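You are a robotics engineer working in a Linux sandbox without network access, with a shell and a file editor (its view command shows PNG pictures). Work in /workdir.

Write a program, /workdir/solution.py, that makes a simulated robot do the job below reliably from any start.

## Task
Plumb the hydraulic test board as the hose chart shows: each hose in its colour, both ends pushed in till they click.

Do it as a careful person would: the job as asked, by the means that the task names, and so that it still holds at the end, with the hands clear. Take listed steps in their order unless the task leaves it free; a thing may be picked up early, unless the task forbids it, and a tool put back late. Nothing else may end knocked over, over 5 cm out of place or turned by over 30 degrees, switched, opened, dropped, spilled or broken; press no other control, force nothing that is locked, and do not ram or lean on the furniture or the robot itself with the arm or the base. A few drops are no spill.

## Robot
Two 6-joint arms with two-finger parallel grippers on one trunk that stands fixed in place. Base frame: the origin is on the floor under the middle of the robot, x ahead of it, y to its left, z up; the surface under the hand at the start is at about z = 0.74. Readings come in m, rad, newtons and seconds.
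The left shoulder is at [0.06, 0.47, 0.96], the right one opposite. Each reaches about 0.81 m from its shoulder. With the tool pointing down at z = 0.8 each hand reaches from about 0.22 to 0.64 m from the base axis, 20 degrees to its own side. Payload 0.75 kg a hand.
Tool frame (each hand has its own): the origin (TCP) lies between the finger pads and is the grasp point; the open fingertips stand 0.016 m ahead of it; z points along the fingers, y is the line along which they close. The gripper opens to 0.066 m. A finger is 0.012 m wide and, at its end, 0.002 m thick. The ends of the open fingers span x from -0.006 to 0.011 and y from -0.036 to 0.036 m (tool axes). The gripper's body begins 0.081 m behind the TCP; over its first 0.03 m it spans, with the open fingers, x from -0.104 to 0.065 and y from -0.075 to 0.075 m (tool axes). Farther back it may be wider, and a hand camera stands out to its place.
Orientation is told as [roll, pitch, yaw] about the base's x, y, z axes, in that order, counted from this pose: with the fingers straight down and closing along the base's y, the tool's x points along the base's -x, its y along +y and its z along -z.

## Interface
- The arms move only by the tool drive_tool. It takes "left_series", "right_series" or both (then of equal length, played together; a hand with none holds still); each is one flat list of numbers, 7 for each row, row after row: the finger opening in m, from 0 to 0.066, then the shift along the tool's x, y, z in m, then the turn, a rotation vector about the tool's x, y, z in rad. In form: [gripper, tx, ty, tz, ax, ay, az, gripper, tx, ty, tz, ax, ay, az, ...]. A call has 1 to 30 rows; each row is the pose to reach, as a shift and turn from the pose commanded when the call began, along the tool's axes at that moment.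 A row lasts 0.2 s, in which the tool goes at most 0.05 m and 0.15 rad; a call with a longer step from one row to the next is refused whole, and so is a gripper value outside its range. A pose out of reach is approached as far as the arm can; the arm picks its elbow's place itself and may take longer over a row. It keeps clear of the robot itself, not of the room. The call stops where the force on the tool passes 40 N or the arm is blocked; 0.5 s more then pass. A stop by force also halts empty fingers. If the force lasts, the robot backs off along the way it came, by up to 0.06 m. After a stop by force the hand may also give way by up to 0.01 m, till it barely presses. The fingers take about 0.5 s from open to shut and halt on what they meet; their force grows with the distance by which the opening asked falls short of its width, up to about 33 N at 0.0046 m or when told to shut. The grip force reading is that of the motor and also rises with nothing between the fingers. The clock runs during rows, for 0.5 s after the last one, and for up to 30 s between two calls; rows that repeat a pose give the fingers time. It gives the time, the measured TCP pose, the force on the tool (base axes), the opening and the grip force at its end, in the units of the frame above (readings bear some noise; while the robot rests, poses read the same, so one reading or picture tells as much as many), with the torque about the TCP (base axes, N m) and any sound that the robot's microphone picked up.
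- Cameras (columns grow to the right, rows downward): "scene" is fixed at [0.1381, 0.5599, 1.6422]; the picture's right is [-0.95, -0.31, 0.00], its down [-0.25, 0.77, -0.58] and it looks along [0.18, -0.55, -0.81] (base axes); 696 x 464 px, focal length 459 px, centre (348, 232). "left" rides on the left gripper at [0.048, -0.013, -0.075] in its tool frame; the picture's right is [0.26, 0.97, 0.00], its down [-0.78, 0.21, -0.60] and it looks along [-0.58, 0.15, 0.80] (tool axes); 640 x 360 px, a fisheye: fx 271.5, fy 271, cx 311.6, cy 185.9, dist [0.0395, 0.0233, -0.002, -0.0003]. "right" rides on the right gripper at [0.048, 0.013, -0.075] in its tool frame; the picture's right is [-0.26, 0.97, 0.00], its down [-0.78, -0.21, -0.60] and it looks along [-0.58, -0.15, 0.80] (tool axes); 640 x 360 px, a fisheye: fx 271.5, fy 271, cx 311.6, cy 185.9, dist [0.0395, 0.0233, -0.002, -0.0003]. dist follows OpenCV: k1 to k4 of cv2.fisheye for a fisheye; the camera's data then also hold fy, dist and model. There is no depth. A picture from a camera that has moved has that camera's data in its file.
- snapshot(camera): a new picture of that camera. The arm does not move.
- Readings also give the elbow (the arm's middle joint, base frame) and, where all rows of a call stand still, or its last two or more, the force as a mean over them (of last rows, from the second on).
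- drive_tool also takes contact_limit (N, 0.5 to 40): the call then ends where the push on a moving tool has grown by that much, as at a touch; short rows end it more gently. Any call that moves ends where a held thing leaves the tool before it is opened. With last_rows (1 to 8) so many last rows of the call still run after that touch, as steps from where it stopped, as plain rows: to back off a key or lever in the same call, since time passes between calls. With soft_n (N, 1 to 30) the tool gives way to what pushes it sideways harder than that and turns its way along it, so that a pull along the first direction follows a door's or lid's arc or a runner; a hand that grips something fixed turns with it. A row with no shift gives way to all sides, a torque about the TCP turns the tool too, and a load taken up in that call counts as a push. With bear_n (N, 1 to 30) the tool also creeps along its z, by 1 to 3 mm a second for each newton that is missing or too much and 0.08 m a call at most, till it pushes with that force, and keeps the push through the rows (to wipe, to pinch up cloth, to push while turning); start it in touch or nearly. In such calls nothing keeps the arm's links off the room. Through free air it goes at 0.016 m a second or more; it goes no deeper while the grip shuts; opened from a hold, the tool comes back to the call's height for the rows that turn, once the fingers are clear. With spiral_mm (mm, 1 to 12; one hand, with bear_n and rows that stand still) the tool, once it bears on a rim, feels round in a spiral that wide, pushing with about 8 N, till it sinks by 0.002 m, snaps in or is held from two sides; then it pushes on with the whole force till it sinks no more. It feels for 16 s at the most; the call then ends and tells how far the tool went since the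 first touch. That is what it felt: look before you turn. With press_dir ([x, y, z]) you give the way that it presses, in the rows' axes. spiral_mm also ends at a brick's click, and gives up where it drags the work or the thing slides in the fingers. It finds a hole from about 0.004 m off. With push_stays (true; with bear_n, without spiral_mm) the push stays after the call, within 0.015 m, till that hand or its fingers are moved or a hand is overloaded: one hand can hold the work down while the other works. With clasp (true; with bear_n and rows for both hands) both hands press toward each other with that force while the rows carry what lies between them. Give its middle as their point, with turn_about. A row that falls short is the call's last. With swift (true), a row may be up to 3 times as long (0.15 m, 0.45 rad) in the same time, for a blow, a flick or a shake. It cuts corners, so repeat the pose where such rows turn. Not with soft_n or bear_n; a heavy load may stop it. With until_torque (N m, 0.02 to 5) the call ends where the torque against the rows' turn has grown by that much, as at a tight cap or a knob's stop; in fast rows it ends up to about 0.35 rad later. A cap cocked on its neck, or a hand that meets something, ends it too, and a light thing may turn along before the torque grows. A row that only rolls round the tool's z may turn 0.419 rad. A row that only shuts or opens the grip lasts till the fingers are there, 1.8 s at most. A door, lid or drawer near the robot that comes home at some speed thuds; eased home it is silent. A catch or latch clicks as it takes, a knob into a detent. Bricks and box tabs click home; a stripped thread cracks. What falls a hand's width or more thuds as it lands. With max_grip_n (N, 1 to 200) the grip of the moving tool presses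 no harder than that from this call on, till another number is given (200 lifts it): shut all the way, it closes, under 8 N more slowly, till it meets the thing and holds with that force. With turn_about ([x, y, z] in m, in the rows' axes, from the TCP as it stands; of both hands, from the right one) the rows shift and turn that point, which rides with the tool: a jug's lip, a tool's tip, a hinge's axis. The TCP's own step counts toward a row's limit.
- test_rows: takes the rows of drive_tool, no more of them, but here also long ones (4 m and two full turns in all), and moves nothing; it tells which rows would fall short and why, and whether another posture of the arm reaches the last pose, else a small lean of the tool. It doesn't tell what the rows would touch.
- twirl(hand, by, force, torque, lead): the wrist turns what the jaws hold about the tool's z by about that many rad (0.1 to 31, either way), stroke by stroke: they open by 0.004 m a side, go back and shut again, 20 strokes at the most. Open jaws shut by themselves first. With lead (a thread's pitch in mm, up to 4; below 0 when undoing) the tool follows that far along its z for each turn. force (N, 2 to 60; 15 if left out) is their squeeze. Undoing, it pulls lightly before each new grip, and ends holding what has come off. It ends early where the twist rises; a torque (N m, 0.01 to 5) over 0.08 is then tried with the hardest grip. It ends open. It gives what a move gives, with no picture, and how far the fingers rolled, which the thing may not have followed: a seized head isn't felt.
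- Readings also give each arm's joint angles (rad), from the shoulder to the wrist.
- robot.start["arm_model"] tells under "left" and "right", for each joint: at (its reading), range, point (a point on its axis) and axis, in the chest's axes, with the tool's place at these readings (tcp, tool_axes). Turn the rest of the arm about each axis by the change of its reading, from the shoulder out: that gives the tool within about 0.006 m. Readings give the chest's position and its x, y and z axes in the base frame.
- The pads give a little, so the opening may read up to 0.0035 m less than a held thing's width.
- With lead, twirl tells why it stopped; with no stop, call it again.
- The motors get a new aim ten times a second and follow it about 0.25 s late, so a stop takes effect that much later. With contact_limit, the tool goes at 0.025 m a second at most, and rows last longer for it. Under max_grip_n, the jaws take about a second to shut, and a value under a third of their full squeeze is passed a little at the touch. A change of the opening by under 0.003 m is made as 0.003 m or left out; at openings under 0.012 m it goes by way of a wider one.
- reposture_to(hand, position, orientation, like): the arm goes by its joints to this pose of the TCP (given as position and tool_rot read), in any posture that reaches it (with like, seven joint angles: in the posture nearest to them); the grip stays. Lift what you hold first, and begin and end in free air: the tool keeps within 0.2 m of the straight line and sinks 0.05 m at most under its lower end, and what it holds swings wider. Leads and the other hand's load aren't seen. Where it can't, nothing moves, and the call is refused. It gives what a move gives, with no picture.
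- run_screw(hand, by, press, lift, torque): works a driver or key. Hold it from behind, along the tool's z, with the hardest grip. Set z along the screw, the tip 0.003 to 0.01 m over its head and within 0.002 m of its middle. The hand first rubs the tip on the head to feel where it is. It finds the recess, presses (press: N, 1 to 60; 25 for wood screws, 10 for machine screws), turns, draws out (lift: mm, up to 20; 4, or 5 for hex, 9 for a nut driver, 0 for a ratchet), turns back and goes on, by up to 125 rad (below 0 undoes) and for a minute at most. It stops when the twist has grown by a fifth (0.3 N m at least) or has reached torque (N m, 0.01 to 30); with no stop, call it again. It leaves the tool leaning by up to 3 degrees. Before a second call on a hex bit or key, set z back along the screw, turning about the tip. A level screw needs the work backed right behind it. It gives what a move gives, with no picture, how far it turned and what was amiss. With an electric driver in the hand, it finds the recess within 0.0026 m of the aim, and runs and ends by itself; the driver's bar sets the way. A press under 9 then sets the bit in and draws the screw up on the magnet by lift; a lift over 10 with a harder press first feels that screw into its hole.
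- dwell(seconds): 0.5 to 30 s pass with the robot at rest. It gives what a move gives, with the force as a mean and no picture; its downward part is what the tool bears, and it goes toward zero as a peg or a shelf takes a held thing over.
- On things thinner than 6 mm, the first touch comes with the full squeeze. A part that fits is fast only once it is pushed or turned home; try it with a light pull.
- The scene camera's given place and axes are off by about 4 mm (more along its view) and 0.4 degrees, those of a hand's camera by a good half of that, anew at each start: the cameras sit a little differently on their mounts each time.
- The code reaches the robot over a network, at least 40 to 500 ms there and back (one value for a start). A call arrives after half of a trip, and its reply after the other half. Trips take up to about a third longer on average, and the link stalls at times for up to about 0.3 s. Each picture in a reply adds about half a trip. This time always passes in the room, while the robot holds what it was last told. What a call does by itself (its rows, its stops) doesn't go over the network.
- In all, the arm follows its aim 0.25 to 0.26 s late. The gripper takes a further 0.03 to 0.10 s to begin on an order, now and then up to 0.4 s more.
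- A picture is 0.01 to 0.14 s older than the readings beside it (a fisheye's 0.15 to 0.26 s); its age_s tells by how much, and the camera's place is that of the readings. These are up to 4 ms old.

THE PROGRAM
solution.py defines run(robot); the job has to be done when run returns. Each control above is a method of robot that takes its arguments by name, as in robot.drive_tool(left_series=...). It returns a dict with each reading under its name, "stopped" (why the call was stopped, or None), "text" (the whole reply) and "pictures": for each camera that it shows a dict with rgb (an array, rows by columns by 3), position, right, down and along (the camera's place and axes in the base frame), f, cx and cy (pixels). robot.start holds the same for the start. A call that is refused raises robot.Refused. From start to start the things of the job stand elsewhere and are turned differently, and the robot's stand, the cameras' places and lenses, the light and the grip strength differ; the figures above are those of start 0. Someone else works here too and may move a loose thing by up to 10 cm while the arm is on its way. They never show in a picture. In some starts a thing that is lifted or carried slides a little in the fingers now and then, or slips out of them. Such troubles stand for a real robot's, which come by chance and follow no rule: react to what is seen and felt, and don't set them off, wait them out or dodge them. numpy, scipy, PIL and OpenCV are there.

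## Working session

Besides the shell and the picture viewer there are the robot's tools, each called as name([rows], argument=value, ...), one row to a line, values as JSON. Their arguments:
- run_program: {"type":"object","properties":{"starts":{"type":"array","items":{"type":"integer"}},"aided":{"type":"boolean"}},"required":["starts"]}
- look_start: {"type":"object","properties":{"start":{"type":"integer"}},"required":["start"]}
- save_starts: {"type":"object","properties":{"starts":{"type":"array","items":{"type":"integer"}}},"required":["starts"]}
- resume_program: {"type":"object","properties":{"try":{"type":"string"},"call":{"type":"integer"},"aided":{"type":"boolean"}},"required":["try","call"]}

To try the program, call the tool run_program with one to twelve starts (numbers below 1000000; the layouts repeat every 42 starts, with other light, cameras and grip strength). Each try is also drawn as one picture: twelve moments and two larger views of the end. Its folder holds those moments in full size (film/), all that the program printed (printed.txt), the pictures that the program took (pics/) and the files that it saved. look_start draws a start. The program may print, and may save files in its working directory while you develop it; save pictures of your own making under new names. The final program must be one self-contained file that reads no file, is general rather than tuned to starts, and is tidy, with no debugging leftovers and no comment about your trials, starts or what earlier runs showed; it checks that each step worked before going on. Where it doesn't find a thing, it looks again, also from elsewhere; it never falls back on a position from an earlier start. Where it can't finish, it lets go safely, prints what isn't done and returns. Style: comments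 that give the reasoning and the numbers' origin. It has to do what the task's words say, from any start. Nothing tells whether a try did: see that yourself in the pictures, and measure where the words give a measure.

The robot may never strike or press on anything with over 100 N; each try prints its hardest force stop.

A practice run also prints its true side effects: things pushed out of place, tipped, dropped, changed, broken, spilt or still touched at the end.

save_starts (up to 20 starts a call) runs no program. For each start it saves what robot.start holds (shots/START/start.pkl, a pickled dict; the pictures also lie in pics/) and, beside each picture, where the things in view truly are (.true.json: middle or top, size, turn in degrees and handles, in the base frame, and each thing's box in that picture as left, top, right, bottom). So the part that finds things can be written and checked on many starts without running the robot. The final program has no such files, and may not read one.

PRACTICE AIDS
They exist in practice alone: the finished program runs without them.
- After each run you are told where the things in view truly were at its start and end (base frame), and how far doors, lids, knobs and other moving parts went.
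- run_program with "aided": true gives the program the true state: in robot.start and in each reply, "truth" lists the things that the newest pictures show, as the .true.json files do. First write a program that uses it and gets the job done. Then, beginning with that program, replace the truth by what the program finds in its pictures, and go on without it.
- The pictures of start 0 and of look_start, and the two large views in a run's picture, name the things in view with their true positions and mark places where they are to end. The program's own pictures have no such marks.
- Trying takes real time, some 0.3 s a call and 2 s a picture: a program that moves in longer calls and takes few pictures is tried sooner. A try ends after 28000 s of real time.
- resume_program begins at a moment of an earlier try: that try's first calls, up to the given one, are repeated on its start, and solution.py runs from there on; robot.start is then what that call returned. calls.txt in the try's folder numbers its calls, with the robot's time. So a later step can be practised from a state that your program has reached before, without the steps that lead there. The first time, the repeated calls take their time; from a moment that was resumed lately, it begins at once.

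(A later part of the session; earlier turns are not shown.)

resume_program(try="runs/009_start0", call=68, aided=true)

```text
start 0: the program ran to its end; ended at 275 s after 69 calls; force stops 1, the hardest at 42 N; side effects: none; picture: runs/019_start0/film.png
truly, at the start (base frame, m): red hose middle [0.396, 0.22, 0.743]; red hose end middle [0.249, 0.219, 0.746], turned -89.0 degrees; red hose end middle [0.542, 0.225, 0.746], turned -89.0 degrees; blue hose middle [0.411, -0.287, 0.743]; blue hose end middle [0.265, -0.282, 0.746], turned -91.0 degrees; blue hose end middle [0.558, -0.289, 0.746], turned -91.0 degrees; yellow hose middle [0.399, 0.265, 0.743]; yellow hose end middle [0.253, 0.259, 0.746], turned -89.0 degrees; yellow hose end middle [0.546, 0.267, 0.746], turned -88.0 degrees; yellow hose middle [0.416, -0.337, 0.743]; yellow hose end middle [0.27, -0.341, 0.746], turned -89.0 degrees; yellow hose end middle [0.562, -0.337, 0.746], turned -89.0 degrees; green hose middle [0.461, 0.29, 0.743]; green hose end middle [0.315, 0.306, 0.746], turned -96.0 degrees; green hose end middle [0.606, 0.278, 0.746], turned -96.0 degrees; green hose middle [0.379, -0.196, 0.743]
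truly, at the end (base frame, m): red hose middle [0.399, 0.233, 0.744]; red hose end middle [0.259, 0.224, 0.746], turned -116.0 degrees; red hose end middle [0.543, 0.243, 0.746], turned -93.0 degrees; blue hose middle [0.411, -0.287, 0.743]; blue hose end middle [0.265, -0.282, 0.746], turned -91.0 degrees; blue hose end middle [0.558, -0.289, 0.746], turned -91.0 degrees; yellow hose middle [0.399, 0.265, 0.743]; yellow hose end middle [0.546, 0.267, 0.746], turned -88.0 degrees; yellow hose middle [0.416, -0.337, 0.743]; yellow hose end middle [0.27, -0.341, 0.746], turned -89.0 degrees; yellow hose end middle [0.562, -0.337, 0.746], turned -89.0 degrees; green hose middle [0.461, 0.29, 0.743]; green hose end middle [0.315, 0.306, 0.746], turned -96.0 degrees; green hose end middle [0.606, 0.278, 0.746], turned -96.0 degrees; green hose middle [0.379, -0.196, 0.743]; green hose end middle [0.233, -0.199, 0.746], turned -89.0 degrees
Traceback (most recent call last):
  File "solution.py", line 874, in run
    try: _inner_run(r)
         ~~~~~~~~~~^^^
  File "solution.py", line 844, in run
    if (not ok and t1[1]>4) or held.tip@held.axis<0.029: held=repick(L)
                   ~~^^^
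TypeError: 'NoneType' object is not subscriptable
```

```bash
cd /workdir; sed 's/array//g' runs/019_start0/log.txt
```

```text
80 176s (0, 0, 24, 1) e -0.1 -0.6 4 (([0.299, 0.147, 0.8  ]), 0) -> (([0.3  , 0.147, 0.789]), 1) OK tip uvz 0.1 -0.1 -9.4 turned [ 0.1  0.  -0. ] 0.0121 None
80 176s    held [21.3 -0.4 27.7] 53.8
95 199s (0, 0, 18, 1) e -0.2 1.7 5 (([0.301, 0.147, 0.8  ]), 2) -> (([0.3  , 0.147, 0.789]), 1) OK tip uvz 0.0 0.1 -9.4 turned [-0.   0.4 -0.2] 0.0121 None
95 199s    held [20.9 -0.5 27.4] 54.0
110 222s (0, 0, 13, 1) e 0.0 1.1 5 (([0.301, 0.147, 0.799]), 3) -> (([0.301, 0.145, 0.793]), 6) FAIL tip uvz 2.2 0.1 -5.0 turned [-0.8 -0.1 -0.4] 0.0115 None
121 244s picked [13.4 -0.5 37.7] theta 52.3 side 1.7 w 0.0000 0.56
136 272s (1.5, 0, 24, 1) e 0.6 0.3 5 None -> None FAIL tip uvz -0.7 -1.8 -14.2 turned [0.7 0.8 0.2] 0.0000 None
137 275s Traceback (most recent call last):
  File "solution.py", line 874, in run
    try: _inner_run(r)
         ~~~~~~~~~~^^^
  File "solution.py", line 844, in run
    if (not ok and t1[1]>4) or held.tip@held.axis<0.029: held=repick(L)
                   ~~^^^
TypeError: 'NoneType' object is not subscriptable

137 275s real 136 cpu 1
```

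```bash
cd /workdir; ls; ls src dev; wc -l src/* dev/*.py; cat src/10_geometry.py src/20_board.py
```

```text
__pycache__
dev
pics
runs
shots
solution.py
src
start0
v
dev:
ba0.py
base0.py
cal3.pkl
e1.py
e2.py
e3.py
e4.py
e5.py
fit0.py
fit1.py
geo.py
harness.py
kin0.py
lib.py
mk.sh
mont.py
ring0.py
t.py
t2.py
x.py
x1.py
x2.py
x3.py
x3_spiral.py
xc.py

src:
10_geometry.py
20_board.py
30_view.py
40_plugs.py
50_arm.py
55_calibration.py
  128 src/10_geometry.py
   44 src/20_board.py
  206 src/30_view.py
  161 src/40_plugs.py
  172 src/50_arm.py
   55 src/55_calibration.py
   25 dev/ba0.py
   64 dev/base0.py
   13 dev/e1.py
   13 dev/e2.py
   18 dev/e3.py
   41 dev/e4.py
   35 dev/e5.py
   43 dev/fit0.py
   31 dev/fit1.py
   41 dev/geo.py
   48 dev/harness.py
   37 dev/kin0.py
   35 dev/lib.py
   16 dev/mont.py
   69 dev/ring0.py
   24 dev/t.py
   26 dev/t2.py
   78 dev/x.py
   31 dev/x1.py
   30 dev/x2.py
   12 dev/x3.py
   22 dev/x3_spiral.py
   66 dev/xc.py
 1584 total
import copy
import itertools

import cv2
import numpy as np
from scipy.spatial.transform import Rotation
from scipy.special import erf

UP = np.array([0.0, 0.0, 1.0])
DOWN = -UP
DEG = np.pi / 180


def unit(v):
    v = np.asarray(v, float)
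    return v / (np.linalg.norm(v, axis=-1, keepdims=True) + 1e-12)


def norm(v):
    return np.linalg.norm(v, axis=-1)


def dot(a, b):
    return np.sum(a * b, axis=-1)


def turn(vector):
    """Rotation matrix of a rotation vector."""
    return cv2.Rodrigues(np.asarray(vector, float))[0]


def turn_vector(matrix):
    return Rotation.from_matrix(matrix).as_rotvec()


def about(axis, angle):
    """Rotation matrices about x (0), y (1) or z (2), for one angle or an array of them."""
    angle = np.asarray(angle, float)
    m = np.zeros(angle.shape + (3, 3))
    i, j = (axis + 1) % 3, (axis + 2) % 3
    m[..., axis, axis] = 1
    m[..., i, i] = m[..., j, j] = np.cos(angle)
    m[..., j, i] = np.sin(angle)
    m[..., i, j] = -m[..., j, i]
    return m


def heading(angle):
    angle = np.asarray(angle, float)
    return np.stack([np.cos(angle), np.sin(angle), 0 * angle], -1)


def azimuth(v):
    return np.arctan2(v[..., 1], v[..., 0])


def leaning(direction, lean):
    """Tool axes that point `lean` off the vertical toward azimuth `direction`, camera side low."""
    return about(2, direction) @ about(1, -lean) @ TOOL_DOWN


def robust_fit(residuals, x, rounds=4, scale=1.5):
    """Gauss-Newton with Cauchy weights; residuals come in units of their own scatter."""
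    x = np.array(x, float)
    for _ in range(rounds):
        r = residuals(x)
        jac = np.stack([(residuals(x + 1e-6 * e) - r) / 1e-6 for e in np.eye(len(x))], 1)
        step = np.linalg.lstsq(jac, -r, rcond=None)[0] if np.median(np.abs(r)) > 3 * scale else 0 * x
        for _ in range(4):
            w = 1 / (1 + ((r + jac @ step) / scale) ** 2)
            step = -np.linalg.solve(jac.T @ (jac * w[:, None]) + 1e-6 * np.eye(len(x)), jac.T @ (w * r))
        x += step
    return x


# ------------------------------------------------------------------ arm kinematics
# Link sizes and joint ranges are those of robot.start["arm_model"].  The wrist's three axes
# meet in a point, so the inverse is in closed form.  Joints here: yaw, shoulder, elbow,
# forearm roll, wrist pitch, tool roll, counted in the right arm's sense for both arms.

TOOL_DOWN = np.diag([-1.0, 1.0, -1.0])
TOOL_IN_WRIST = np.array([[0.0, 0, 1], [0, 1, 0], [-1, 0, 0]])
UPPER_ARM, UPPER_ARM_KINK = np.hypot(0.06, 0.3), np.arctan2(0.06, 0.3)
FOREARM, HAND = 0.3, 0.1997
JOINT_MIN = np.array([-3.054, -1.815, 0.035, -3.054, -1.833, -3.054])
JOINT_MAX = np.array([3.054, 1.222, 3.107, 3.054, 2.199, 3.054])


def chain(shoulder, q):
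    """Elbow, wrist, TCP and tool axes for joint angles q (..., 6)."""
    q = np.asarray(q, float)
    yaw = about(2, q[..., 0])
    elbow = shoulder + UPPER_ARM * (yaw @ about(1, q[..., 1] + UPPER_ARM_KINK))[..., 2]
    fore = yaw @ about(1, q[..., 1] + q[..., 2] - np.pi / 2)
    wrist = elbow + FOREARM * fore[..., 0]
    axes = fore @ about(0, q[..., 3]) @ about(1, q[..., 4]) @ about(0, q[..., 5]) @ TOOL_IN_WRIST
    return elbow, wrist, wrist + HAND * axes[..., 2], axes


def inverse(shoulder, position, axes):
    """Both wrist postures (..., 2, 6) for a tool pose, elbow up; NaN where it is out of reach."""
    w = position - HAND * axes[..., 2] - shoulder
    out, far = np.hypot(w[..., 0], w[..., 1]), norm(w)
    with np.errstate(invalid="ignore"):
        upper = np.arctan2(out, w[..., 2]) - np.arccos(
            (UPPER_ARM ** 2 + far ** 2 - FOREARM ** 2) / (2 * UPPER_ARM * far))
    fore = np.arctan2(out - UPPER_ARM * np.sin(upper), w[..., 2] - UPPER_ARM * np.cos(upper))
    yaw, lift = azimuth(w), upper - UPPER_ARM_KINK
    m = np.swapaxes(about(2, yaw) @ about(1, fore - np.pi / 2), -1, -2) @ axes @ TOOL_IN_WRIST.T
    pitch = np.arccos(np.clip(m[..., 0, 0], -1, 1))
    return np.stack([np.stack([yaw, lift, fore - lift, np.arctan2(s * m[..., 1, 0], -s * m[..., 2, 0]),
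                               s * pitch, np.arctan2(s * m[..., 0, 1], s * m[..., 0, 2])], -1)
                     for s in (1, -1)], -2)


def nearest_posture(shoulder, position, axes, like):
    """The posture for one pose that continues from `like` (angles may run past +-pi)."""
    both = like + (inverse(shoulder, position, axes) - like + np.pi) % (2 * np.pi) - np.pi
    return both[np.argmin(np.nan_to_num(np.abs(both - like).sum(-1), nan=99))]


def jacobian(shoulder, q):
    """TCP velocity (rows 0-2) and spin (rows 3-5) for unit speed of each joint."""
    elbow, wrist, tcp, axes = chain(shoulder, q)
    yaw = about(2, q[0])
    rolled = yaw @ about(1, q[1] + q[2] - np.pi / 2) @ about(0, q[3])
    hinges = np.array([UP, yaw[:, 1], yaw[:, 1], rolled[:, 0], rolled[:, 1], axes[:, 2]])
    return np.r_[np.cross(hinges, tcp - np.array([shoulder, shoulder, elbow, wrist, wrist, wrist])).T, hinges.T]


# ------------------------------------------------------------------ the job
# Board frame: origin under the middle of the manifold's row of ports, x away from the robot,
# y along the row, z as in the base frame.  The sizes are the board's own, measured from
# calibrated hand-camera pictures; where the board stands is found anew in each run.

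TABLE_Z, PLATE_Z, PORT_Z = 0.74, 0.748, 0.78
PORTS = {name: (0.0, 0.038 * (3.5 - i)) for i, name in enumerate("PT123456")}
PORTS.update({"pump": (0.110, 0.130), "tank": (0.180, 0.105),
              "boom base": (0.085, 0.035), "boom rod": (0.155, 0.035),
              "stick base": (0.085, -0.045), "stick rod": (0.155, -0.045),
              "bucket base": (0.085, -0.125), "bucket rod": (0.155, -0.125)})
PORT_NAMES = list(PORTS)
PORT_POINTS = np.array([(*xy, PORT_Z) for xy in PORTS.values()])
RING_INNER, RING_OUTER = 0.0045, 0.0075     # the brass ring round each port

# The hose chart, from left to right.
CHART = [("red", "P", "pump"), ("blue", "T", "tank"),
         ("yellow", "1", "boom base"), ("yellow", "2", "boom rod"),
         ("green", "3", "stick base"), ("green", "4", "stick rod"),
         ("white", "5", "bucket base"), ("white", "6", "bucket rod")]

# A plug, by distance back from its tip: steel nipple, brass hexagon collar, coloured
# hexagon body, taper.  The hexagons' radii are to their corners.
NIPPLE_END, COLLAR_END, BODY_END, PLUG_LENGTH = 0.009, 0.014, 0.0305, 0.036
NIPPLE_R, COLLAR_R, BODY_R, HOSE_R = 0.0025, 0.007, 0.0063, 0.002
HOSE_LENGTH = 0.257                         # between the two plugs


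class Board:
    def __init__(self):
        self.place = np.array([0.34, 0.0, 0.0])     # x, y, yaw; a first guess of where to look

    def to_base(self, points, place=None):
        x, y, yaw = self.place if place is None else place
        return np.asarray(points, float) @ about(2, yaw).T + [x, y, 0]

    def from_base(self, points):
        x, y, yaw = self.place
        return (np.asarray(points, float) - [x, y, 0]) @ about(2, yaw)

    def port(self, name):
        return self.to_base((*PORTS[name], PORT_Z))
```

```bash
cd /workdir; cat src/30_view.py src/40_plugs.py
```

```text
# ------------------------------------------------------------------ pictures

def ramp(x, zero, one):
    return np.clip((x - zero) / (one - zero), 0, 1)


class View:
    """One hand-camera picture and the place it was taken from."""

    def __init__(self, picture):
        self.rgb = np.asarray(picture["rgb"])
        self.position = np.array(picture["position"], float)
        u, _, vt = np.linalg.svd(np.array([picture["right"], picture["down"], picture["along"]], float).T)
        self.axes = u @ vt
        self.focal = np.array([picture["f"], picture.get("fy", picture["f"])], float)
        self.centre = np.array([picture["cx"], picture["cy"]], float)
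        self.lens = [float(k) for k in picture["dist"]]
        self.free = np.ones(self.rgb.shape[:2], np.float32)     # 0 where the fingers hide the view
        self.gains = np.ones(3)
        self.maps = {}

    def placed(self, position, axes):
        other = copy.copy(self)
        other.position, other.axes = position, axes
        return other

    def stretch(self, angle):
        a, k = angle * angle, self.lens
        return 1 + a * (k[0] + a * (k[1] + a * (k[2] + a * k[3])))

    def project(self, points):
        q = ((points - self.position) @ self.axes).astype(np.result_type(points, np.float32))
        r = np.hypot(q[..., 0], q[..., 1]) + 1e-9
        angle = np.arctan2(r, q[..., 2])
        return self.centre + self.focal * q[..., :2] * (angle * self.stretch(angle) / r)[..., None]

    def rays(self, pixels):
        xy = (np.asarray(pixels, float) - self.centre) / self.focal
        angle = bent = norm(xy) + 1e-9
        for _ in range(8):
            angle = bent / self.stretch(angle)
        return np.concatenate([xy * (np.sin(angle) / bent)[..., None], np.cos(angle)[..., None]], -1) @ self.axes.T

    def on_level(self, pixels, z):
        rays = self.rays(pixels)
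        return self.position + rays * ((z - self.position[2]) / np.minimum(rays[..., 2], -1e-3))[..., None]

    def read(self, image, pixels):
        """Bilinear samples of an image at pixels of any shape; zero outside it."""
        flat = pixels.reshape(-1, 2).astype(np.float32)
        padded = np.zeros((-(-len(flat) // 512) * 512, 2), np.float32)
        padded[:len(flat)] = flat
        values = cv2.remap(image, padded.reshape(-1, 512, 2), None, cv2.INTER_LINEAR)
        return values.reshape(len(padded), -1)[:len(flat)].reshape(pixels.shape[:-1] + image.shape[2:])

    def sees(self, points):
        return self.read(self.free, self.project(points))

    def hide_fingers(self, opening, tcp, axes):
        h, w = self.free.shape
        # The lens draws a circle of about 315 px radius; the corners outside it are black.
        self.free = (np.hypot(*np.meshgrid(np.arange(w) - w / 2, np.arange(h) - h / 2)) < 312).astype(np.float32)
        for side in (-1, 1):
            for piece in finger_pieces(opening, side):
                a, b = piece[:, None, None], piece[None, :, None]
                edges = (a + (b - a) * np.linspace(0, 1, 5)[:, None]).reshape(-1, 3)
                outline = cv2.convexHull(np.round(self.project(tcp + edges @ axes.T)).astype(np.int32))
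                cv2.fillConvexPoly(self.free, outline, 0)

    def balanced(self):
        if "rgb" not in self.maps:
            self.maps["rgb"] = cv2.GaussianBlur(self.rgb.astype(np.float32), (0, 0), 0.6) * np.float32(self.gains / 255)
        return self.maps["rgb"]

    def lab(self):
        if "lab" not in self.maps:
            self.maps["lab"] = cv2.cvtColor(np.clip(self.balanced(), 0, 1), cv2.COLOR_RGB2Lab)
        return self.maps["lab"]

    def colour(self, name):
        """How well each pixel fits a material, 0 to 1.  Hue and saturation carry the decision,
        since the faces of one plug differ by a factor of three in brightness."""
        if name not in self.maps:
            hue, sat, value = cv2.split(cv2.cvtColor(self.balanced() + 0.02, cv2.COLOR_RGB2HSV))

            def near(middle, full, none):
                return ramp(np.abs((hue - middle + 180) % 360 - 180), none, full)

            lit = ramp(value, 0.08, 0.16)
            self.maps[name] = {
                "red": lambda: near(0, 12, 24) * ramp(sat, 0.25, 0.45) * lit,
                "blue": lambda: near(224, 18, 35) * ramp(sat, 0.35, 0.55) * lit,
                "green": lambda: near(132, 25, 50) * ramp(sat, 0.22, 0.4) * lit,
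                "yellow": lambda: near(48, 8, 16) * ramp(sat, 0.42, 0.62) * lit,
                "white": lambda: ramp(sat, 0.27, 0.15) * ramp(value, 0.25, 0.45),
                # A collar face that mirrors a lamp is pale and very bright.
                "brass": lambda: near(46, 16, 28) * np.maximum(
                    ramp(sat, 0.35, 0.58) * lit, ramp(value, 0.85, 0.98) * ramp(sat, 0.08, 0.2)),
                "steel": lambda: ramp(sat, 0.38, 0.2),
            }[name]().astype(np.float32)
        return self.maps[name]


def finger_pieces(opening, side):
    """Convex pieces of one finger in the tool frame, from sections (z, x from, x to, thickness)."""
    rings = [np.array([(x, side * (opening / 2 + y), z) for x in (x0, x1) for y in (0, thick)])
             for z, x0, x1, thick in FINGER_SECTIONS]
    return [np.r_[a, b] for a, b in zip(rings, rings[1:])]


FINGER_SECTIONS = [(0.0155, -0.002, 0.009, 0.002), (-0.03, -0.0095, 0.02, 0.019),
                   (-0.04, -0.011, 0.022, 0.036), (-0.075, -0.016, 0.024, 0.042)]


# ------------------------------------------------------------------ ports

def level_patch(view, centre, half, step):
    """Brassiness of the picture, laid out on the level of the ports round `centre`."""
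    if "ring" not in view.maps:
        # Green less blue is high on brass, and near zero or below on all that surrounds a port.
        g, b = view.rgb[..., 1].astype(np.float32), view.rgb[..., 2].astype(np.float32)
        view.maps["ring"] = (g - b) / (g + b + 40)
    span = step * np.arange(-half, half + 1)
    pixels = view.project(centre + np.stack([*np.meshgrid(span, span), np.zeros((len(span),) * 2)], -1))
    return view.read(view.maps["ring"], pixels), view.read(view.free, pixels)


def ring_pattern(step, blur):
    half = round((RING_OUTER + 0.0021) / step)
    r = step * np.hypot(*np.mgrid[-half:half + 1, -half:half + 1])
    return (erf((r - RING_INNER) / blur) - erf((r - RING_OUTER) / blur)).astype(np.float32) / 2, half


def find_rings(view, middle):
    """All ring-like spots on the level of the ports, best first."""
    step, half = 0.001, 330
    patch, free = level_patch(view, middle, half, step)
    pattern, n = ring_pattern(step, 0.0014)
    fit = cv2.matchTemplate(patch, pattern, cv2.TM_CCOEFF_NORMED)
    zero_mean = pattern - pattern.mean()
    depth = cv2.matchTemplate(patch, zero_mean / (zero_mean ** 2).sum(), cv2.TM_CCORR)
    fit[(depth < 0.04) | (free[n:-n, n:-n] < 0.5)] = 0
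    rows, cols = np.nonzero((fit == cv2.dilate(fit, np.ones((11, 11)))) & (fit > 0.55))
    best = np.argsort(-fit[rows, cols])[:40]
    return middle + step * np.c_[cols[best] + n - half, rows[best] + n - half, 0 * best]


def measure_rings(view, ports, reach):
    """Indices and pixels of the ports' rings that show within `reach` of where they should."""
    step = 0.0004
    pattern, n = ring_pattern(step, 0.001)
    half = n + round(reach / step)
    indices, pixels = [], []
    for k, port in enumerate(ports):
        offset = view.position - port
        # Skip rings that are under about 3 px deep in the picture.
        if offset[2] <= 0 or dot(offset, offset) / offset[2] > 0.75:
            continue
        patch, free = level_patch(view, port, half, step)
        fit = cv2.matchTemplate(patch, pattern, cv2.TM_CCOEFF_NORMED)
        i, j = np.unravel_index(fit.argmax(), fit.shape)
        if fit[i, j] < 0.72 or min(i, j) == 0 or max(i, j) == len(fit) - 1:
            continue
        if free[i:i + 2 * n + 1, j:j + 2 * n + 1][pattern > 0.3].min() < 0.5:
            continue
        fine = [(a - c) / (2 * (a + c - 2 * b)) for a, b, c in (fit[i, j - 1:j + 2], fit[i - 1:i + 2, j])]
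        indices.append(k)
        pixels.append(view.project(port + step * np.array([j + fine[0] + n - half, i + fine[1] + n - half, 0])))
    return np.array(indices, int), np.reshape(pixels, (-1, 2))


def resect(view, points, pixels):
    """The view moved so that the points fall on the pixels."""
    def moved(x):
        return view.placed(view.position + x[:3], turn(x[3:]) @ view.axes)

    def residuals(x):
        return np.r_[(moved(x).project(points) - pixels).ravel(), x[:3] / 0.1, x[3:] / 0.3]

    return moved(robust_fit(residuals, np.zeros(6), rounds=6, scale=3))


def recognise_ports(view, ports):
    """Tell which ring is which port while the camera's turn is still up to 10 degrees off.
    Any two rings taken for two ports fix a similarity; the one that explains most rings wins."""
    rings = find_rings(view, ports.mean(0))
    seen, model = rings[:, 0] + 1j * rings[:, 1], ports[:, 0] + 1j * ports[:, 1]
    guesses = []
    for a, b in itertools.combinations(range(min(len(seen), 14)), 2):
        factor = (seen[a] - seen[b]) / (model[:, None] - model + 1e-9)
        for i, j in zip(*np.nonzero((np.abs(np.log(np.abs(factor))) < 0.3) & (np.abs(np.angle(factor)) < 0.5))):
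            miss = np.abs((seen[a] + factor[i, j] * (model - model[i]))[:, None] - seen)
            guesses.append((np.exp(-(miss.min(1) / 0.008) ** 2).sum(), miss.argmin(1), miss.min(1) < 0.012))
    best = np.zeros(0, int), np.zeros((0, 2))
    for _, ring_of, matched in sorted(guesses, key=lambda g: -g[0])[:5]:
        indices, pixels, trial = np.nonzero(matched)[0], view.project(rings[ring_of[matched]]), view
        for reach in (0.008, 0.003):
            if len(indices) >= 4:
                trial = resect(trial, ports[indices], pixels)
                indices, pixels = measure_rings(trial, ports, reach)
        # The manifold's ports alone are evenly spaced and could be miscounted by one.
        if len(indices) > len(best[0]) and (indices >= 8).sum() >= 2:
            best = indices, pixels
    return best


# ------------------------------------------------------------------ plugs
# A plug is found by laying its outline over the pictures.  The outline is a set of point pairs,
# one just inside and one just outside an edge; a pair counts where the inside has the right
# material and the outside differs from it.

class Plug:
    def __init__(self, tip, axis, score=0.0, roll=0.0):
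        self.tip, self.axis, self.score, self.roll = np.array(tip, float), unit(axis), score, roll

    def at(self, back):
        return self.tip - back * self.axis

    @property
    def middle(self):
        return self.at(PLUG_LENGTH / 2)


BODY, BRASS, STEEL = range(3)


def outline_table():
    """Rows: distance from the tip, radius, is it a hexagon, angle round the axis from the line of
    sight, the edge's normal (to the side, toward the tip), material inside, weight, rim or not."""
    rows = []
    for s in (-1, 1):
        side = s * np.pi / 2
        rows += [(b, BODY_R, 1, side, s, 0, BODY, 1, 0) for b in (0.0165, 0.02, 0.0235, 0.027, 0.0297)]
        rows += [(b, r, 0, side, 0.87 * s, -0.5, BODY, 1, 0) for b, r in ((0.0325, 0.0051), (0.0348, 0.0038))]
        rows += [(0.0395, HOSE_R + 0.0002, 0, side, s, 0, BODY, 0.7, 0)]
        rows += [(b, COLLAR_R, 1, side, s, 0, BRASS, 1, 0) for b in (0.0105, 0.0125)]
        rows += [(b, NIPPLE_R, 0, side, s, 0, STEEL, 1, 0) for b in (0.0035, 0.006)]
        rows += [(COLLAR_END, 0.0064, 0, s * a * DEG, 0, -1, BRASS, 1, 0) for a in (12, 38)]
        rows += [(NIPPLE_END, 0.0066, 0, s * a * DEG, 0, 1, BRASS, 1, 1) for a in (36, 54)]
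    rows += [(0.0, 0.0, 0, 0, 0, 1, STEEL, 2, 0)]
    return np.array(rows, np.float32).T


OUTLINE = outline_table()


def outline_fit(view, colour, tips, axes, rolls, blur):
    """Per hypothesis: the weighted sum of good pairs, and of pairs that can be seen at all."""
    back, radius, hexagon, angle, aside, ahead, material, weight, rim = OUTLINE
    sight = view.position - (tips - PLUG_LENGTH / 2 * axes)
    distance = norm(sight)
    sight = sight / distance[:, None]
    facing = dot(sight, axes)
    toward = unit(sight - facing[:, None] * axes)
    across = np.cross(axes, toward)
    # A hexagon looks between 0.87 and 1 times as wide as it is from corner to corner.
    level = unit(np.cross(axes, [0.02, 0.01, 1.0]))
    phase = np.arctan2(dot(np.cross(level, across), axes), dot(level, across)) - rolls
    width = np.cos((phase + np.pi / 6) % (np.pi / 3) - np.pi / 6)
    r = radius * (1 + hexagon * (width[:, None] - 1))
    # Seen from ahead, the collar's outline is the far rim of its face.
    near = r * np.cos(angle) * np.where((rim > 0) & (facing[:, None] > 0), -1, 1)
    gap = np.maximum(blur, 1.3 * distance / view.focal[0])[:, None] * np.where(material == STEEL, 0.8, 1)
    gap = np.minimum(gap, np.where(material == BODY, 0.004, 0.0025))
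    lengthwise = unit(axes - facing[:, None] * sight)

    def mix(*terms):
        return sum(k[..., None].astype(np.float32) * v[:, None].astype(np.float32) for k, v in terms)

    edge = tips[:, None].astype(np.float32) + mix((-back, axes), (near, toward), (r * np.sin(angle), across))
    normal = mix((gap * aside, across), (gap * ahead, lengthwise))
    inside, outside = view.project(edge - normal), view.project(edge + normal)
    key = ("stack", colour)
    if key not in view.maps:
        view.maps[key] = np.dstack([view.colour(colour), view.colour("brass"), view.colour("steel"), view.free])
    a, b = view.read(view.maps[key], inside), view.read(view.maps[key], outside)
    pick = np.arange(len(back)), material.astype(int)
    step = view.read(view.lab(), inside) - view.read(view.lab(), outside)
    contrast = np.sqrt(dot(step, step))
    right, also = a[:, pick[0], pick[1]], b[:, pick[0], pick[1]]
    good = right * (0.7 * contrast / (contrast + 14) + 0.3 * (1 - also)) / 0.8
    seen = weight * a[..., 3] * ramp(np.abs(facing), 0.97, 0.85)[:, None]
    return (good * seen).sum(1), seen.sum(1)


def plug_scores(views, colour, tips, axes, rolls, blur):
    """About 0.8 for a plug in plain view; what is hidden counts as a middling 0.3."""
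    good, seen = np.sum([outline_fit(v, colour, tips, axes, rolls, blur) for v in views], 0)
    whole = OUTLINE[7].sum()
    missing = 0.2 * whole + 0.25 * (len(views) * whole - seen)
    return (good + 0.3 * missing) / (seen + missing)


def refine_plug(views, colour, plug, spread, swing, penalty=None, rounds=12, count=160):
    """Cross-entropy search round `plug`: `spread` in metres, `swing` in radians."""
    rng = np.random.default_rng(0)
    frame = np.linalg.svd(plug.axis[None])[2][1:]
    mean = np.r_[plug.middle, 0, 0, plug.roll]
    cov = np.diag(np.r_[np.ones(3) * spread, swing, swing, 0.4] ** 2)
    floor = np.diag(np.r_[np.ones(3) * 0.0001, 0.004, 0.004, 0.02] ** 2)

    def poses(x):
        axes = unit(plug.axis + x[:, 3:5] @ frame)
        return x[:, :3] + axes * PLUG_LENGTH / 2, axes, x[:, 5]

    for k in range(rounds):
        x = rng.multivariate_normal(mean, cov + floor, count)
        x[0] = mean
        tips, axes, rolls = poses(x)
        value = plug_scores(views, colour, tips, axes, rolls, max(0.0006, np.max(spread) * 0.7 ** (k + 1)))
        if penalty:
            value = value - penalty(tips, axes)
        best = x[np.argsort(-value)[:count // 7]]
        cov = 0.35 * cov + 0.65 * (best - mean).T @ (best - mean) / len(best)
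        mean = best.mean(0)
    tips, axes, rolls = poses(mean[None])
    return Plug(tips[0], axes[0], float(plug_scores(views, colour, tips, axes, rolls, 0.0008)[0]), rolls[0])


def plug_seeds(view, colour, level):
    """Pixels inside patches of the colour that are as thick as a plug and have brass beside them."""
    depth = cv2.distanceTransform((view.colour(colour) * view.free > 0.45).astype(np.uint8), cv2.DIST_L2, 5)
    brass = cv2.distanceTransform((view.colour("brass") < 0.45).astype(np.uint8), cv2.DIST_L2, 5)
    rows, cols = np.nonzero(depth > 1.5)
    pixels = np.c_[cols, rows].astype(float)
    size = norm(view.on_level(pixels, level) - view.position) / view.focal[0]    # metres a pixel
    thick = depth[rows, cols] * size
    keep = np.nonzero((thick > 0.0032) & (brass[rows, cols] * size < 0.016) & (size < 0.0018))[0]
    seeds = []
    for k in keep[np.argsort(-np.minimum(thick[keep], 0.006) + 0.1 * np.abs(brass[rows, cols] * size - 0.008)[keep])]:
        if depth[rows[k], cols[k]] > 0:
            seeds.append(pixels[k])
            cv2.circle(depth, (int(cols[k]), int(rows[k])), int(0.005 / size[k]), 0, -1)
    return np.reshape(seeds, (-1, 2))


def find_plugs(views, colour, levels, dips, allowed, penalty=None, most=6):
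    """Plugs of a colour whose middle is near one of `levels` and that point down by about one
    of `dips`, among the places that `allowed` passes; best first."""
    turns = heading(np.arange(18) * 20 * DEG)
    directions = np.concatenate([np.cos(d) * turns[::1 if d < 1 else 2] + np.sin(d) * DOWN for d in dips])
    points = [v.on_level(plug_seeds(v, colour, np.mean(levels))[:, None], np.array(levels)) for v in views]
    points = np.concatenate([p.reshape(-1, 3) for p in points])
    points = points[allowed(points)][:700] if len(points) else points
    if not len(points):
        return []
    axes = np.tile(directions, (len(points), 1))
    tips = np.repeat(points, len(directions), 0) + 0.022 * axes
    value = np.concatenate([plug_scores(views, colour, tips[k:k + 4000], axes[k:k + 4000], 0.26, 0.0028)
                            for k in range(0, len(tips), 4000)])
    if penalty:
        value -= penalty(tips, axes)
    found = []
    for _ in range(2 * most):
        k = int(np.argmax(value))
        if value[k] < 0.33:
            break
        plug = refine_plug(views, colour, Plug(tips[k], axes[k]), 0.003, 0.2, penalty, count=120)
        value[(norm(tips - 0.018 * axes - (tips[k] - 0.018 * axes[k])) < 0.012) & (axes @ axes[k] > 0)] = 0
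        found.append(plug)
    best = []
    for plug in sorted(found, key=lambda p: -p.score):
        if all(norm(plug.middle - other.middle) > 0.011 for other in best):
            best.append(plug)
    return best[:most]
```

```bash
cd /workdir; cat src/50_arm.py src/55_calibration.py
```

```text
# ------------------------------------------------------------------ arms
# The readings come from the motors.  The true joint angles differ from them by a constant, and
# the camera sits a little off its given mount; both are fitted from pictures of the ports.
# Outside this class, all poses and joint angles are true ones.

# A joint comes to rest short of its aim by its friction, and the loaded ones sag (rad).
FRICTION = np.array([1.3, 14.3, 8.2, 4.5, 4.7, 4.3]) / 1000
SAG = np.array([0, 18, 5.5, 0, 0, 0]) / 1000
STIFFNESS = np.array([130, 260, 260, 110, 130, 50])         # N m / rad
OPEN = 0.066


def numbers(values):
    return [float(v) for v in np.ravel(values)]


class Arm:
    def __init__(self, robot, side):
        self.robot, self.side = robot, side
        self.outward = 1 if side == "left" else -1
        self.signs = np.array([-1, 1, 1, -1, 1, -1]) if side == "left" else np.ones(6)
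        self.shoulder = np.array([0.06, 0.47 * self.outward, 0.96])
        self.errors = np.zeros(12)          # joint offsets, the camera's shift and its turn
        self.sag, self.friction, self.way = SAG.copy(), FRICTION.copy(), np.zeros(6)
        self.note(robot.start)
        self.command, self.opening = self.read - self.sag, min(self.width, OPEN)
        camera = View(robot.start["pictures"][side])
        _, _, tcp, axes = chain(self.shoulder, self.read)
        self.mount = (camera.position - tcp) @ axes, axes.T @ camera.axes

    def note(self, reply):
        axes = Rotation.from_euler("xyz", reply[f"{self.side}_tool_rot"]).as_matrix() @ TOOL_DOWN
        rough = np.delete(reply[f"{self.side}_joint angles"], 2) * self.signs
        self.read = self.angles(reply[f"{self.side}_position"], axes, rough)
        self.width = reply[f"{self.side}_gripper_width"]
        self.force = np.array(reply[f"{self.side}_ft_force"])
        self.reply = reply
        return reply

    def angles(self, position, axes, rough):
        """Read joint angles (noise 2 mrad), sharpened by the read pose (0.1 mm, 0.5 mrad)."""
        q, weight = rough, np.repeat([1e4, 2e3], 3)
        for _ in range(3):
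            _, _, tcp, now = chain(self.shoulder, q)
            miss = np.r_[weight * np.r_[position - tcp, turn_vector(axes @ now.T)], 200 * (rough - q)]
            q = q + np.linalg.lstsq(np.r_[weight[:, None] * jacobian(self.shoulder, q), 200 * np.eye(6)],
                                    miss, rcond=None)[0]
        return q

    @property
    def q(self):
        return self.read + self.errors[:6]

    @property
    def pose(self):
        return chain(self.shoulder, self.q)[2:]

    def posture(self, position, axes):
        return nearest_posture(self.shoulder, position, axes, self.q)

    # -------------------------------------------------------------- seeing

    def camera(self, read, errors):
        _, _, tcp, axes = chain(self.shoulder, read + errors[:6])
        return tcp + axes @ (self.mount[0] + errors[6:9]), axes @ turn(errors[9:]) @ self.mount[1]

    def view_of(self, picture):
        view = View(picture)
        # The arm creeps a little after a move; the camera's place is fresher than the reading.
        axes = view.axes @ self.mount[1].T
        self.read = self.angles(view.position - axes @ self.mount[0], axes, self.read)
        view.arm, view.angles, view.opening = self, self.read, self.width
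        return self.replace(view)

    def replace(self, view):
        """Put a view where the present calibration says it was taken."""
        view.position, view.axes = self.camera(view.angles, self.errors)
        view.tool = chain(self.shoulder, view.angles + self.errors[:6])[2:]
        view.hide_fingers(view.opening, *view.tool)
        return view

    def look(self):
        return self.view_of(self.robot.snapshot(camera=self.side)["pictures"][self.side])

    # -------------------------------------------------------------- moving

    def line(self, start, goal, count):
        """Postures that carry the TCP straight from `start` to `goal` while the wrist's joints
        turn evenly, which also leads smoothly past the stretched wrist."""
        share = np.linspace(0, 1, count + 1)[1:, None]
        path = start + share * (goal - start)
        a, b = chain(self.shoulder, np.array([start, goal]))[2]
        for _ in range(4):
            tcp = chain(self.shoulder, path)[2]
            jac = np.stack([(chain(self.shoulder, path + 1e-5 * e)[2] - tcp) / 1e-5 for e in np.eye(6)[:3]], -1)
            step = np.linalg.solve(np.swapaxes(jac, 1, 2) @ jac + 1e-4 * np.eye(3),
                                   np.swapaxes(jac, 1, 2) @ (a + share * (b - a) - tcp)[..., None])
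            path[:, :3] += np.clip(step[..., 0], -0.4, 0.4)
        return path

    def route(self, postures, pace):
        """One posture a row through the given ones; `pace` is the TCP's step in metres."""
        path = [self.q[None]]
        for goal in postures:
            start = path[-1][-1]
            fine = np.r_[start[None], self.line(start, goal, 12)]
            _, _, tcp, axes = chain(self.shoulder, fine)
            turned = Rotation.from_matrix(np.swapaxes(axes[:-1], 1, 2) @ axes[1:]).magnitude()
            # A row may turn the tool by 0.15 rad; the rest is room for the friction lead.
            rows = max(norm(np.diff(tcp, axis=0)).max() / pace, turned.max() / 0.11,
                       np.abs(np.diff(fine, axis=0)).max() / 0.17)
            path.append(self.line(start, goal, max(1, int(np.ceil(12 * rows)))))
        return np.concatenate(path[1:])

    def aims(self, path):
        """What to command so that the joints, lagging by friction and sag, follow `path`."""
        aims, way, turned_at = [], self.way.copy(), self.q
        for q in path:
            moved = np.abs(q - turned_at) > 0.0012
            way = np.where(moved, np.sign(q - turned_at), way)
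            turned_at = np.where(moved, q, turned_at)
            aims.append(q - self.errors[:6] - self.sag + self.friction * way)
        self.way = way
        return np.array(aims)

    def send(self, aims, **options):
        """Drive through commanded joint angles, 30 rows a call, until something stops the arm."""
        _, _, tcp, axes = chain(self.shoulder, np.r_[self.command[None], aims])
        steps = np.maximum(norm(np.diff(tcp, axis=0)) / 0.047,
                           Rotation.from_matrix(np.swapaxes(axes[:-1], 1, 2) @ axes[1:]).magnitude() / 0.14)
        aims = np.concatenate([np.linspace(a, b, int(n) + 2)[1:]
                               for a, b, n in zip([self.command, *aims], aims, steps)])
        for part in np.array_split(aims, -(-len(aims) // 30)):
            _, _, tcp, axes = chain(self.shoulder, np.r_[self.command[None], part])
            rows = np.c_[np.full(len(part), self.opening), (tcp[1:] - tcp[0]) @ axes[0],
                         turn_vector(axes[0].T @ axes[1:])]
            before = self.read
            reply = self.note(self.robot.drive_tool(**{f"{self.side}_series": numbers(rows)}, **options))
            if reply["stopped"]:
                self.command = self.read.copy()
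                return False
            self.command = part[-1]
        return True

    def move(self, *postures, pace=0.035, opening=None, rest=1, learn=True, **options):
        if opening is not None:
            self.opening = float(np.clip(opening, 0, OPEN))
        start, path = self.q, self.route(postures, pace)
        aims = self.aims(path)
        done = self.send(np.r_[aims, np.tile(aims[-1], (rest, 1))], **options)
        miss = self.q - path[-1]
        if done and learn and np.abs(miss).max() < 0.025:
            clear = np.abs(path[-1] - path[max(0, len(path) - 6)] if len(path) > 5 else path[-1] - start) > 0.01
            self.sag += 0.3 * miss * clear
            self.friction = np.clip(self.friction - 0.15 * miss * clear * self.way, 0.3 * FRICTION, 2 * FRICTION)
        return done

    def swing(self, posture):
        """Go by the joints.  This also tells the robot afresh what is commanded."""
        aim = self.aims([posture])[0]
        _, _, tcp, axes = chain(self.shoulder, aim)
        reply = self.note(self.robot.reposture_to(
            hand=self.side, position=numbers(tcp), like=numbers(np.insert(aim * self.signs, 2, 0)),
            orientation=numbers(Rotation.from_matrix(axes @ TOOL_DOWN).as_euler("xyz"))))
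        self.command = self.read.copy() if reply["stopped"] else aim
        return not reply["stopped"]

    def grip(self, opening):
        self.opening = float(np.clip(opening, 0, OPEN))
        self.send(np.tile(self.command, (2, 1)))


# ------------------------------------------------------------------ calibration

# What is known beforehand: joint offsets (rad), the camera's shift (m) and turn (rad).
ERROR_SPREAD = np.repeat([0.025, 0.07, 0.003, 0.005], 3)


class Calibration:
    """Fits both arms' errors and the board's place to all port rings seen so far."""

    def __init__(self, arms, board):
        self.arms, self.board, self.sightings = arms, board, []

    def count(self, arm):
        return sum(view.arm is arm for view, _, _ in self.sightings)

    def add(self, view):
        ports = self.board.to_base(PORT_POINTS)
        if self.count(view.arm) < 3:
            indices, pixels = recognise_ports(view, ports)
        else:
            indices, pixels = measure_rings(view, ports, 0.009)
            if len(indices) >= 4:
                indices, pixels = measure_rings(resect(view, ports[indices], pixels), ports, 0.002)
        if len(indices) < 4:
            return False
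        kept = copy.copy(view)
        kept.rgb = kept.free = kept.maps = None
        self.sightings.append((kept, indices, pixels))
        self.fit()
        view.arm.replace(view)
        return True

    def misses(self, x):
        ports = self.board.to_base(PORT_POINTS, x[24:])
        errors = dict(zip(self.arms, (x[:12], x[12:24])))
        return [view.placed(*view.arm.camera(view.angles, errors[view.arm])).project(ports[indices]) - pixels
                for view, indices, pixels in self.sightings]

    def fit(self):
        def residuals(x):
            return np.r_[np.concatenate(self.misses(x)).ravel() / 0.6, x[:24] / np.tile(ERROR_SPREAD, 2) / 2,
                         (x[24:] - Board().place) / 0.2]

        x = robust_fit(residuals, np.r_[self.arms[0].errors, self.arms[1].errors, self.board.place],
                       rounds=5 if len(self.sightings) < 8 else 2, scale=2.5)
        self.arms[0].errors, self.arms[1].errors, self.board.place = x[:12], x[12:24], x[24:]


# Places over the board (x, y toward the arm's own side, z; azimuth inward, lean and roll in
# degrees) that show many rings and between them turn every wrist joint far both ways.
CALIBRATION_POSES = [(0.0, 0.13, 0.9, 100, -30, -20), (0.03, 0.07, 0.86, 110, 30, -80),
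                     (0.02, 0.02, 0.86, 90, 20, 70), (-0.01, 0.01, 0.9, 90, 50, -30),
                     (0.01, -0.02, 0.88, 0, 40, -10), (0.04, 0.17, 0.86, 10, -20, 0)]
```

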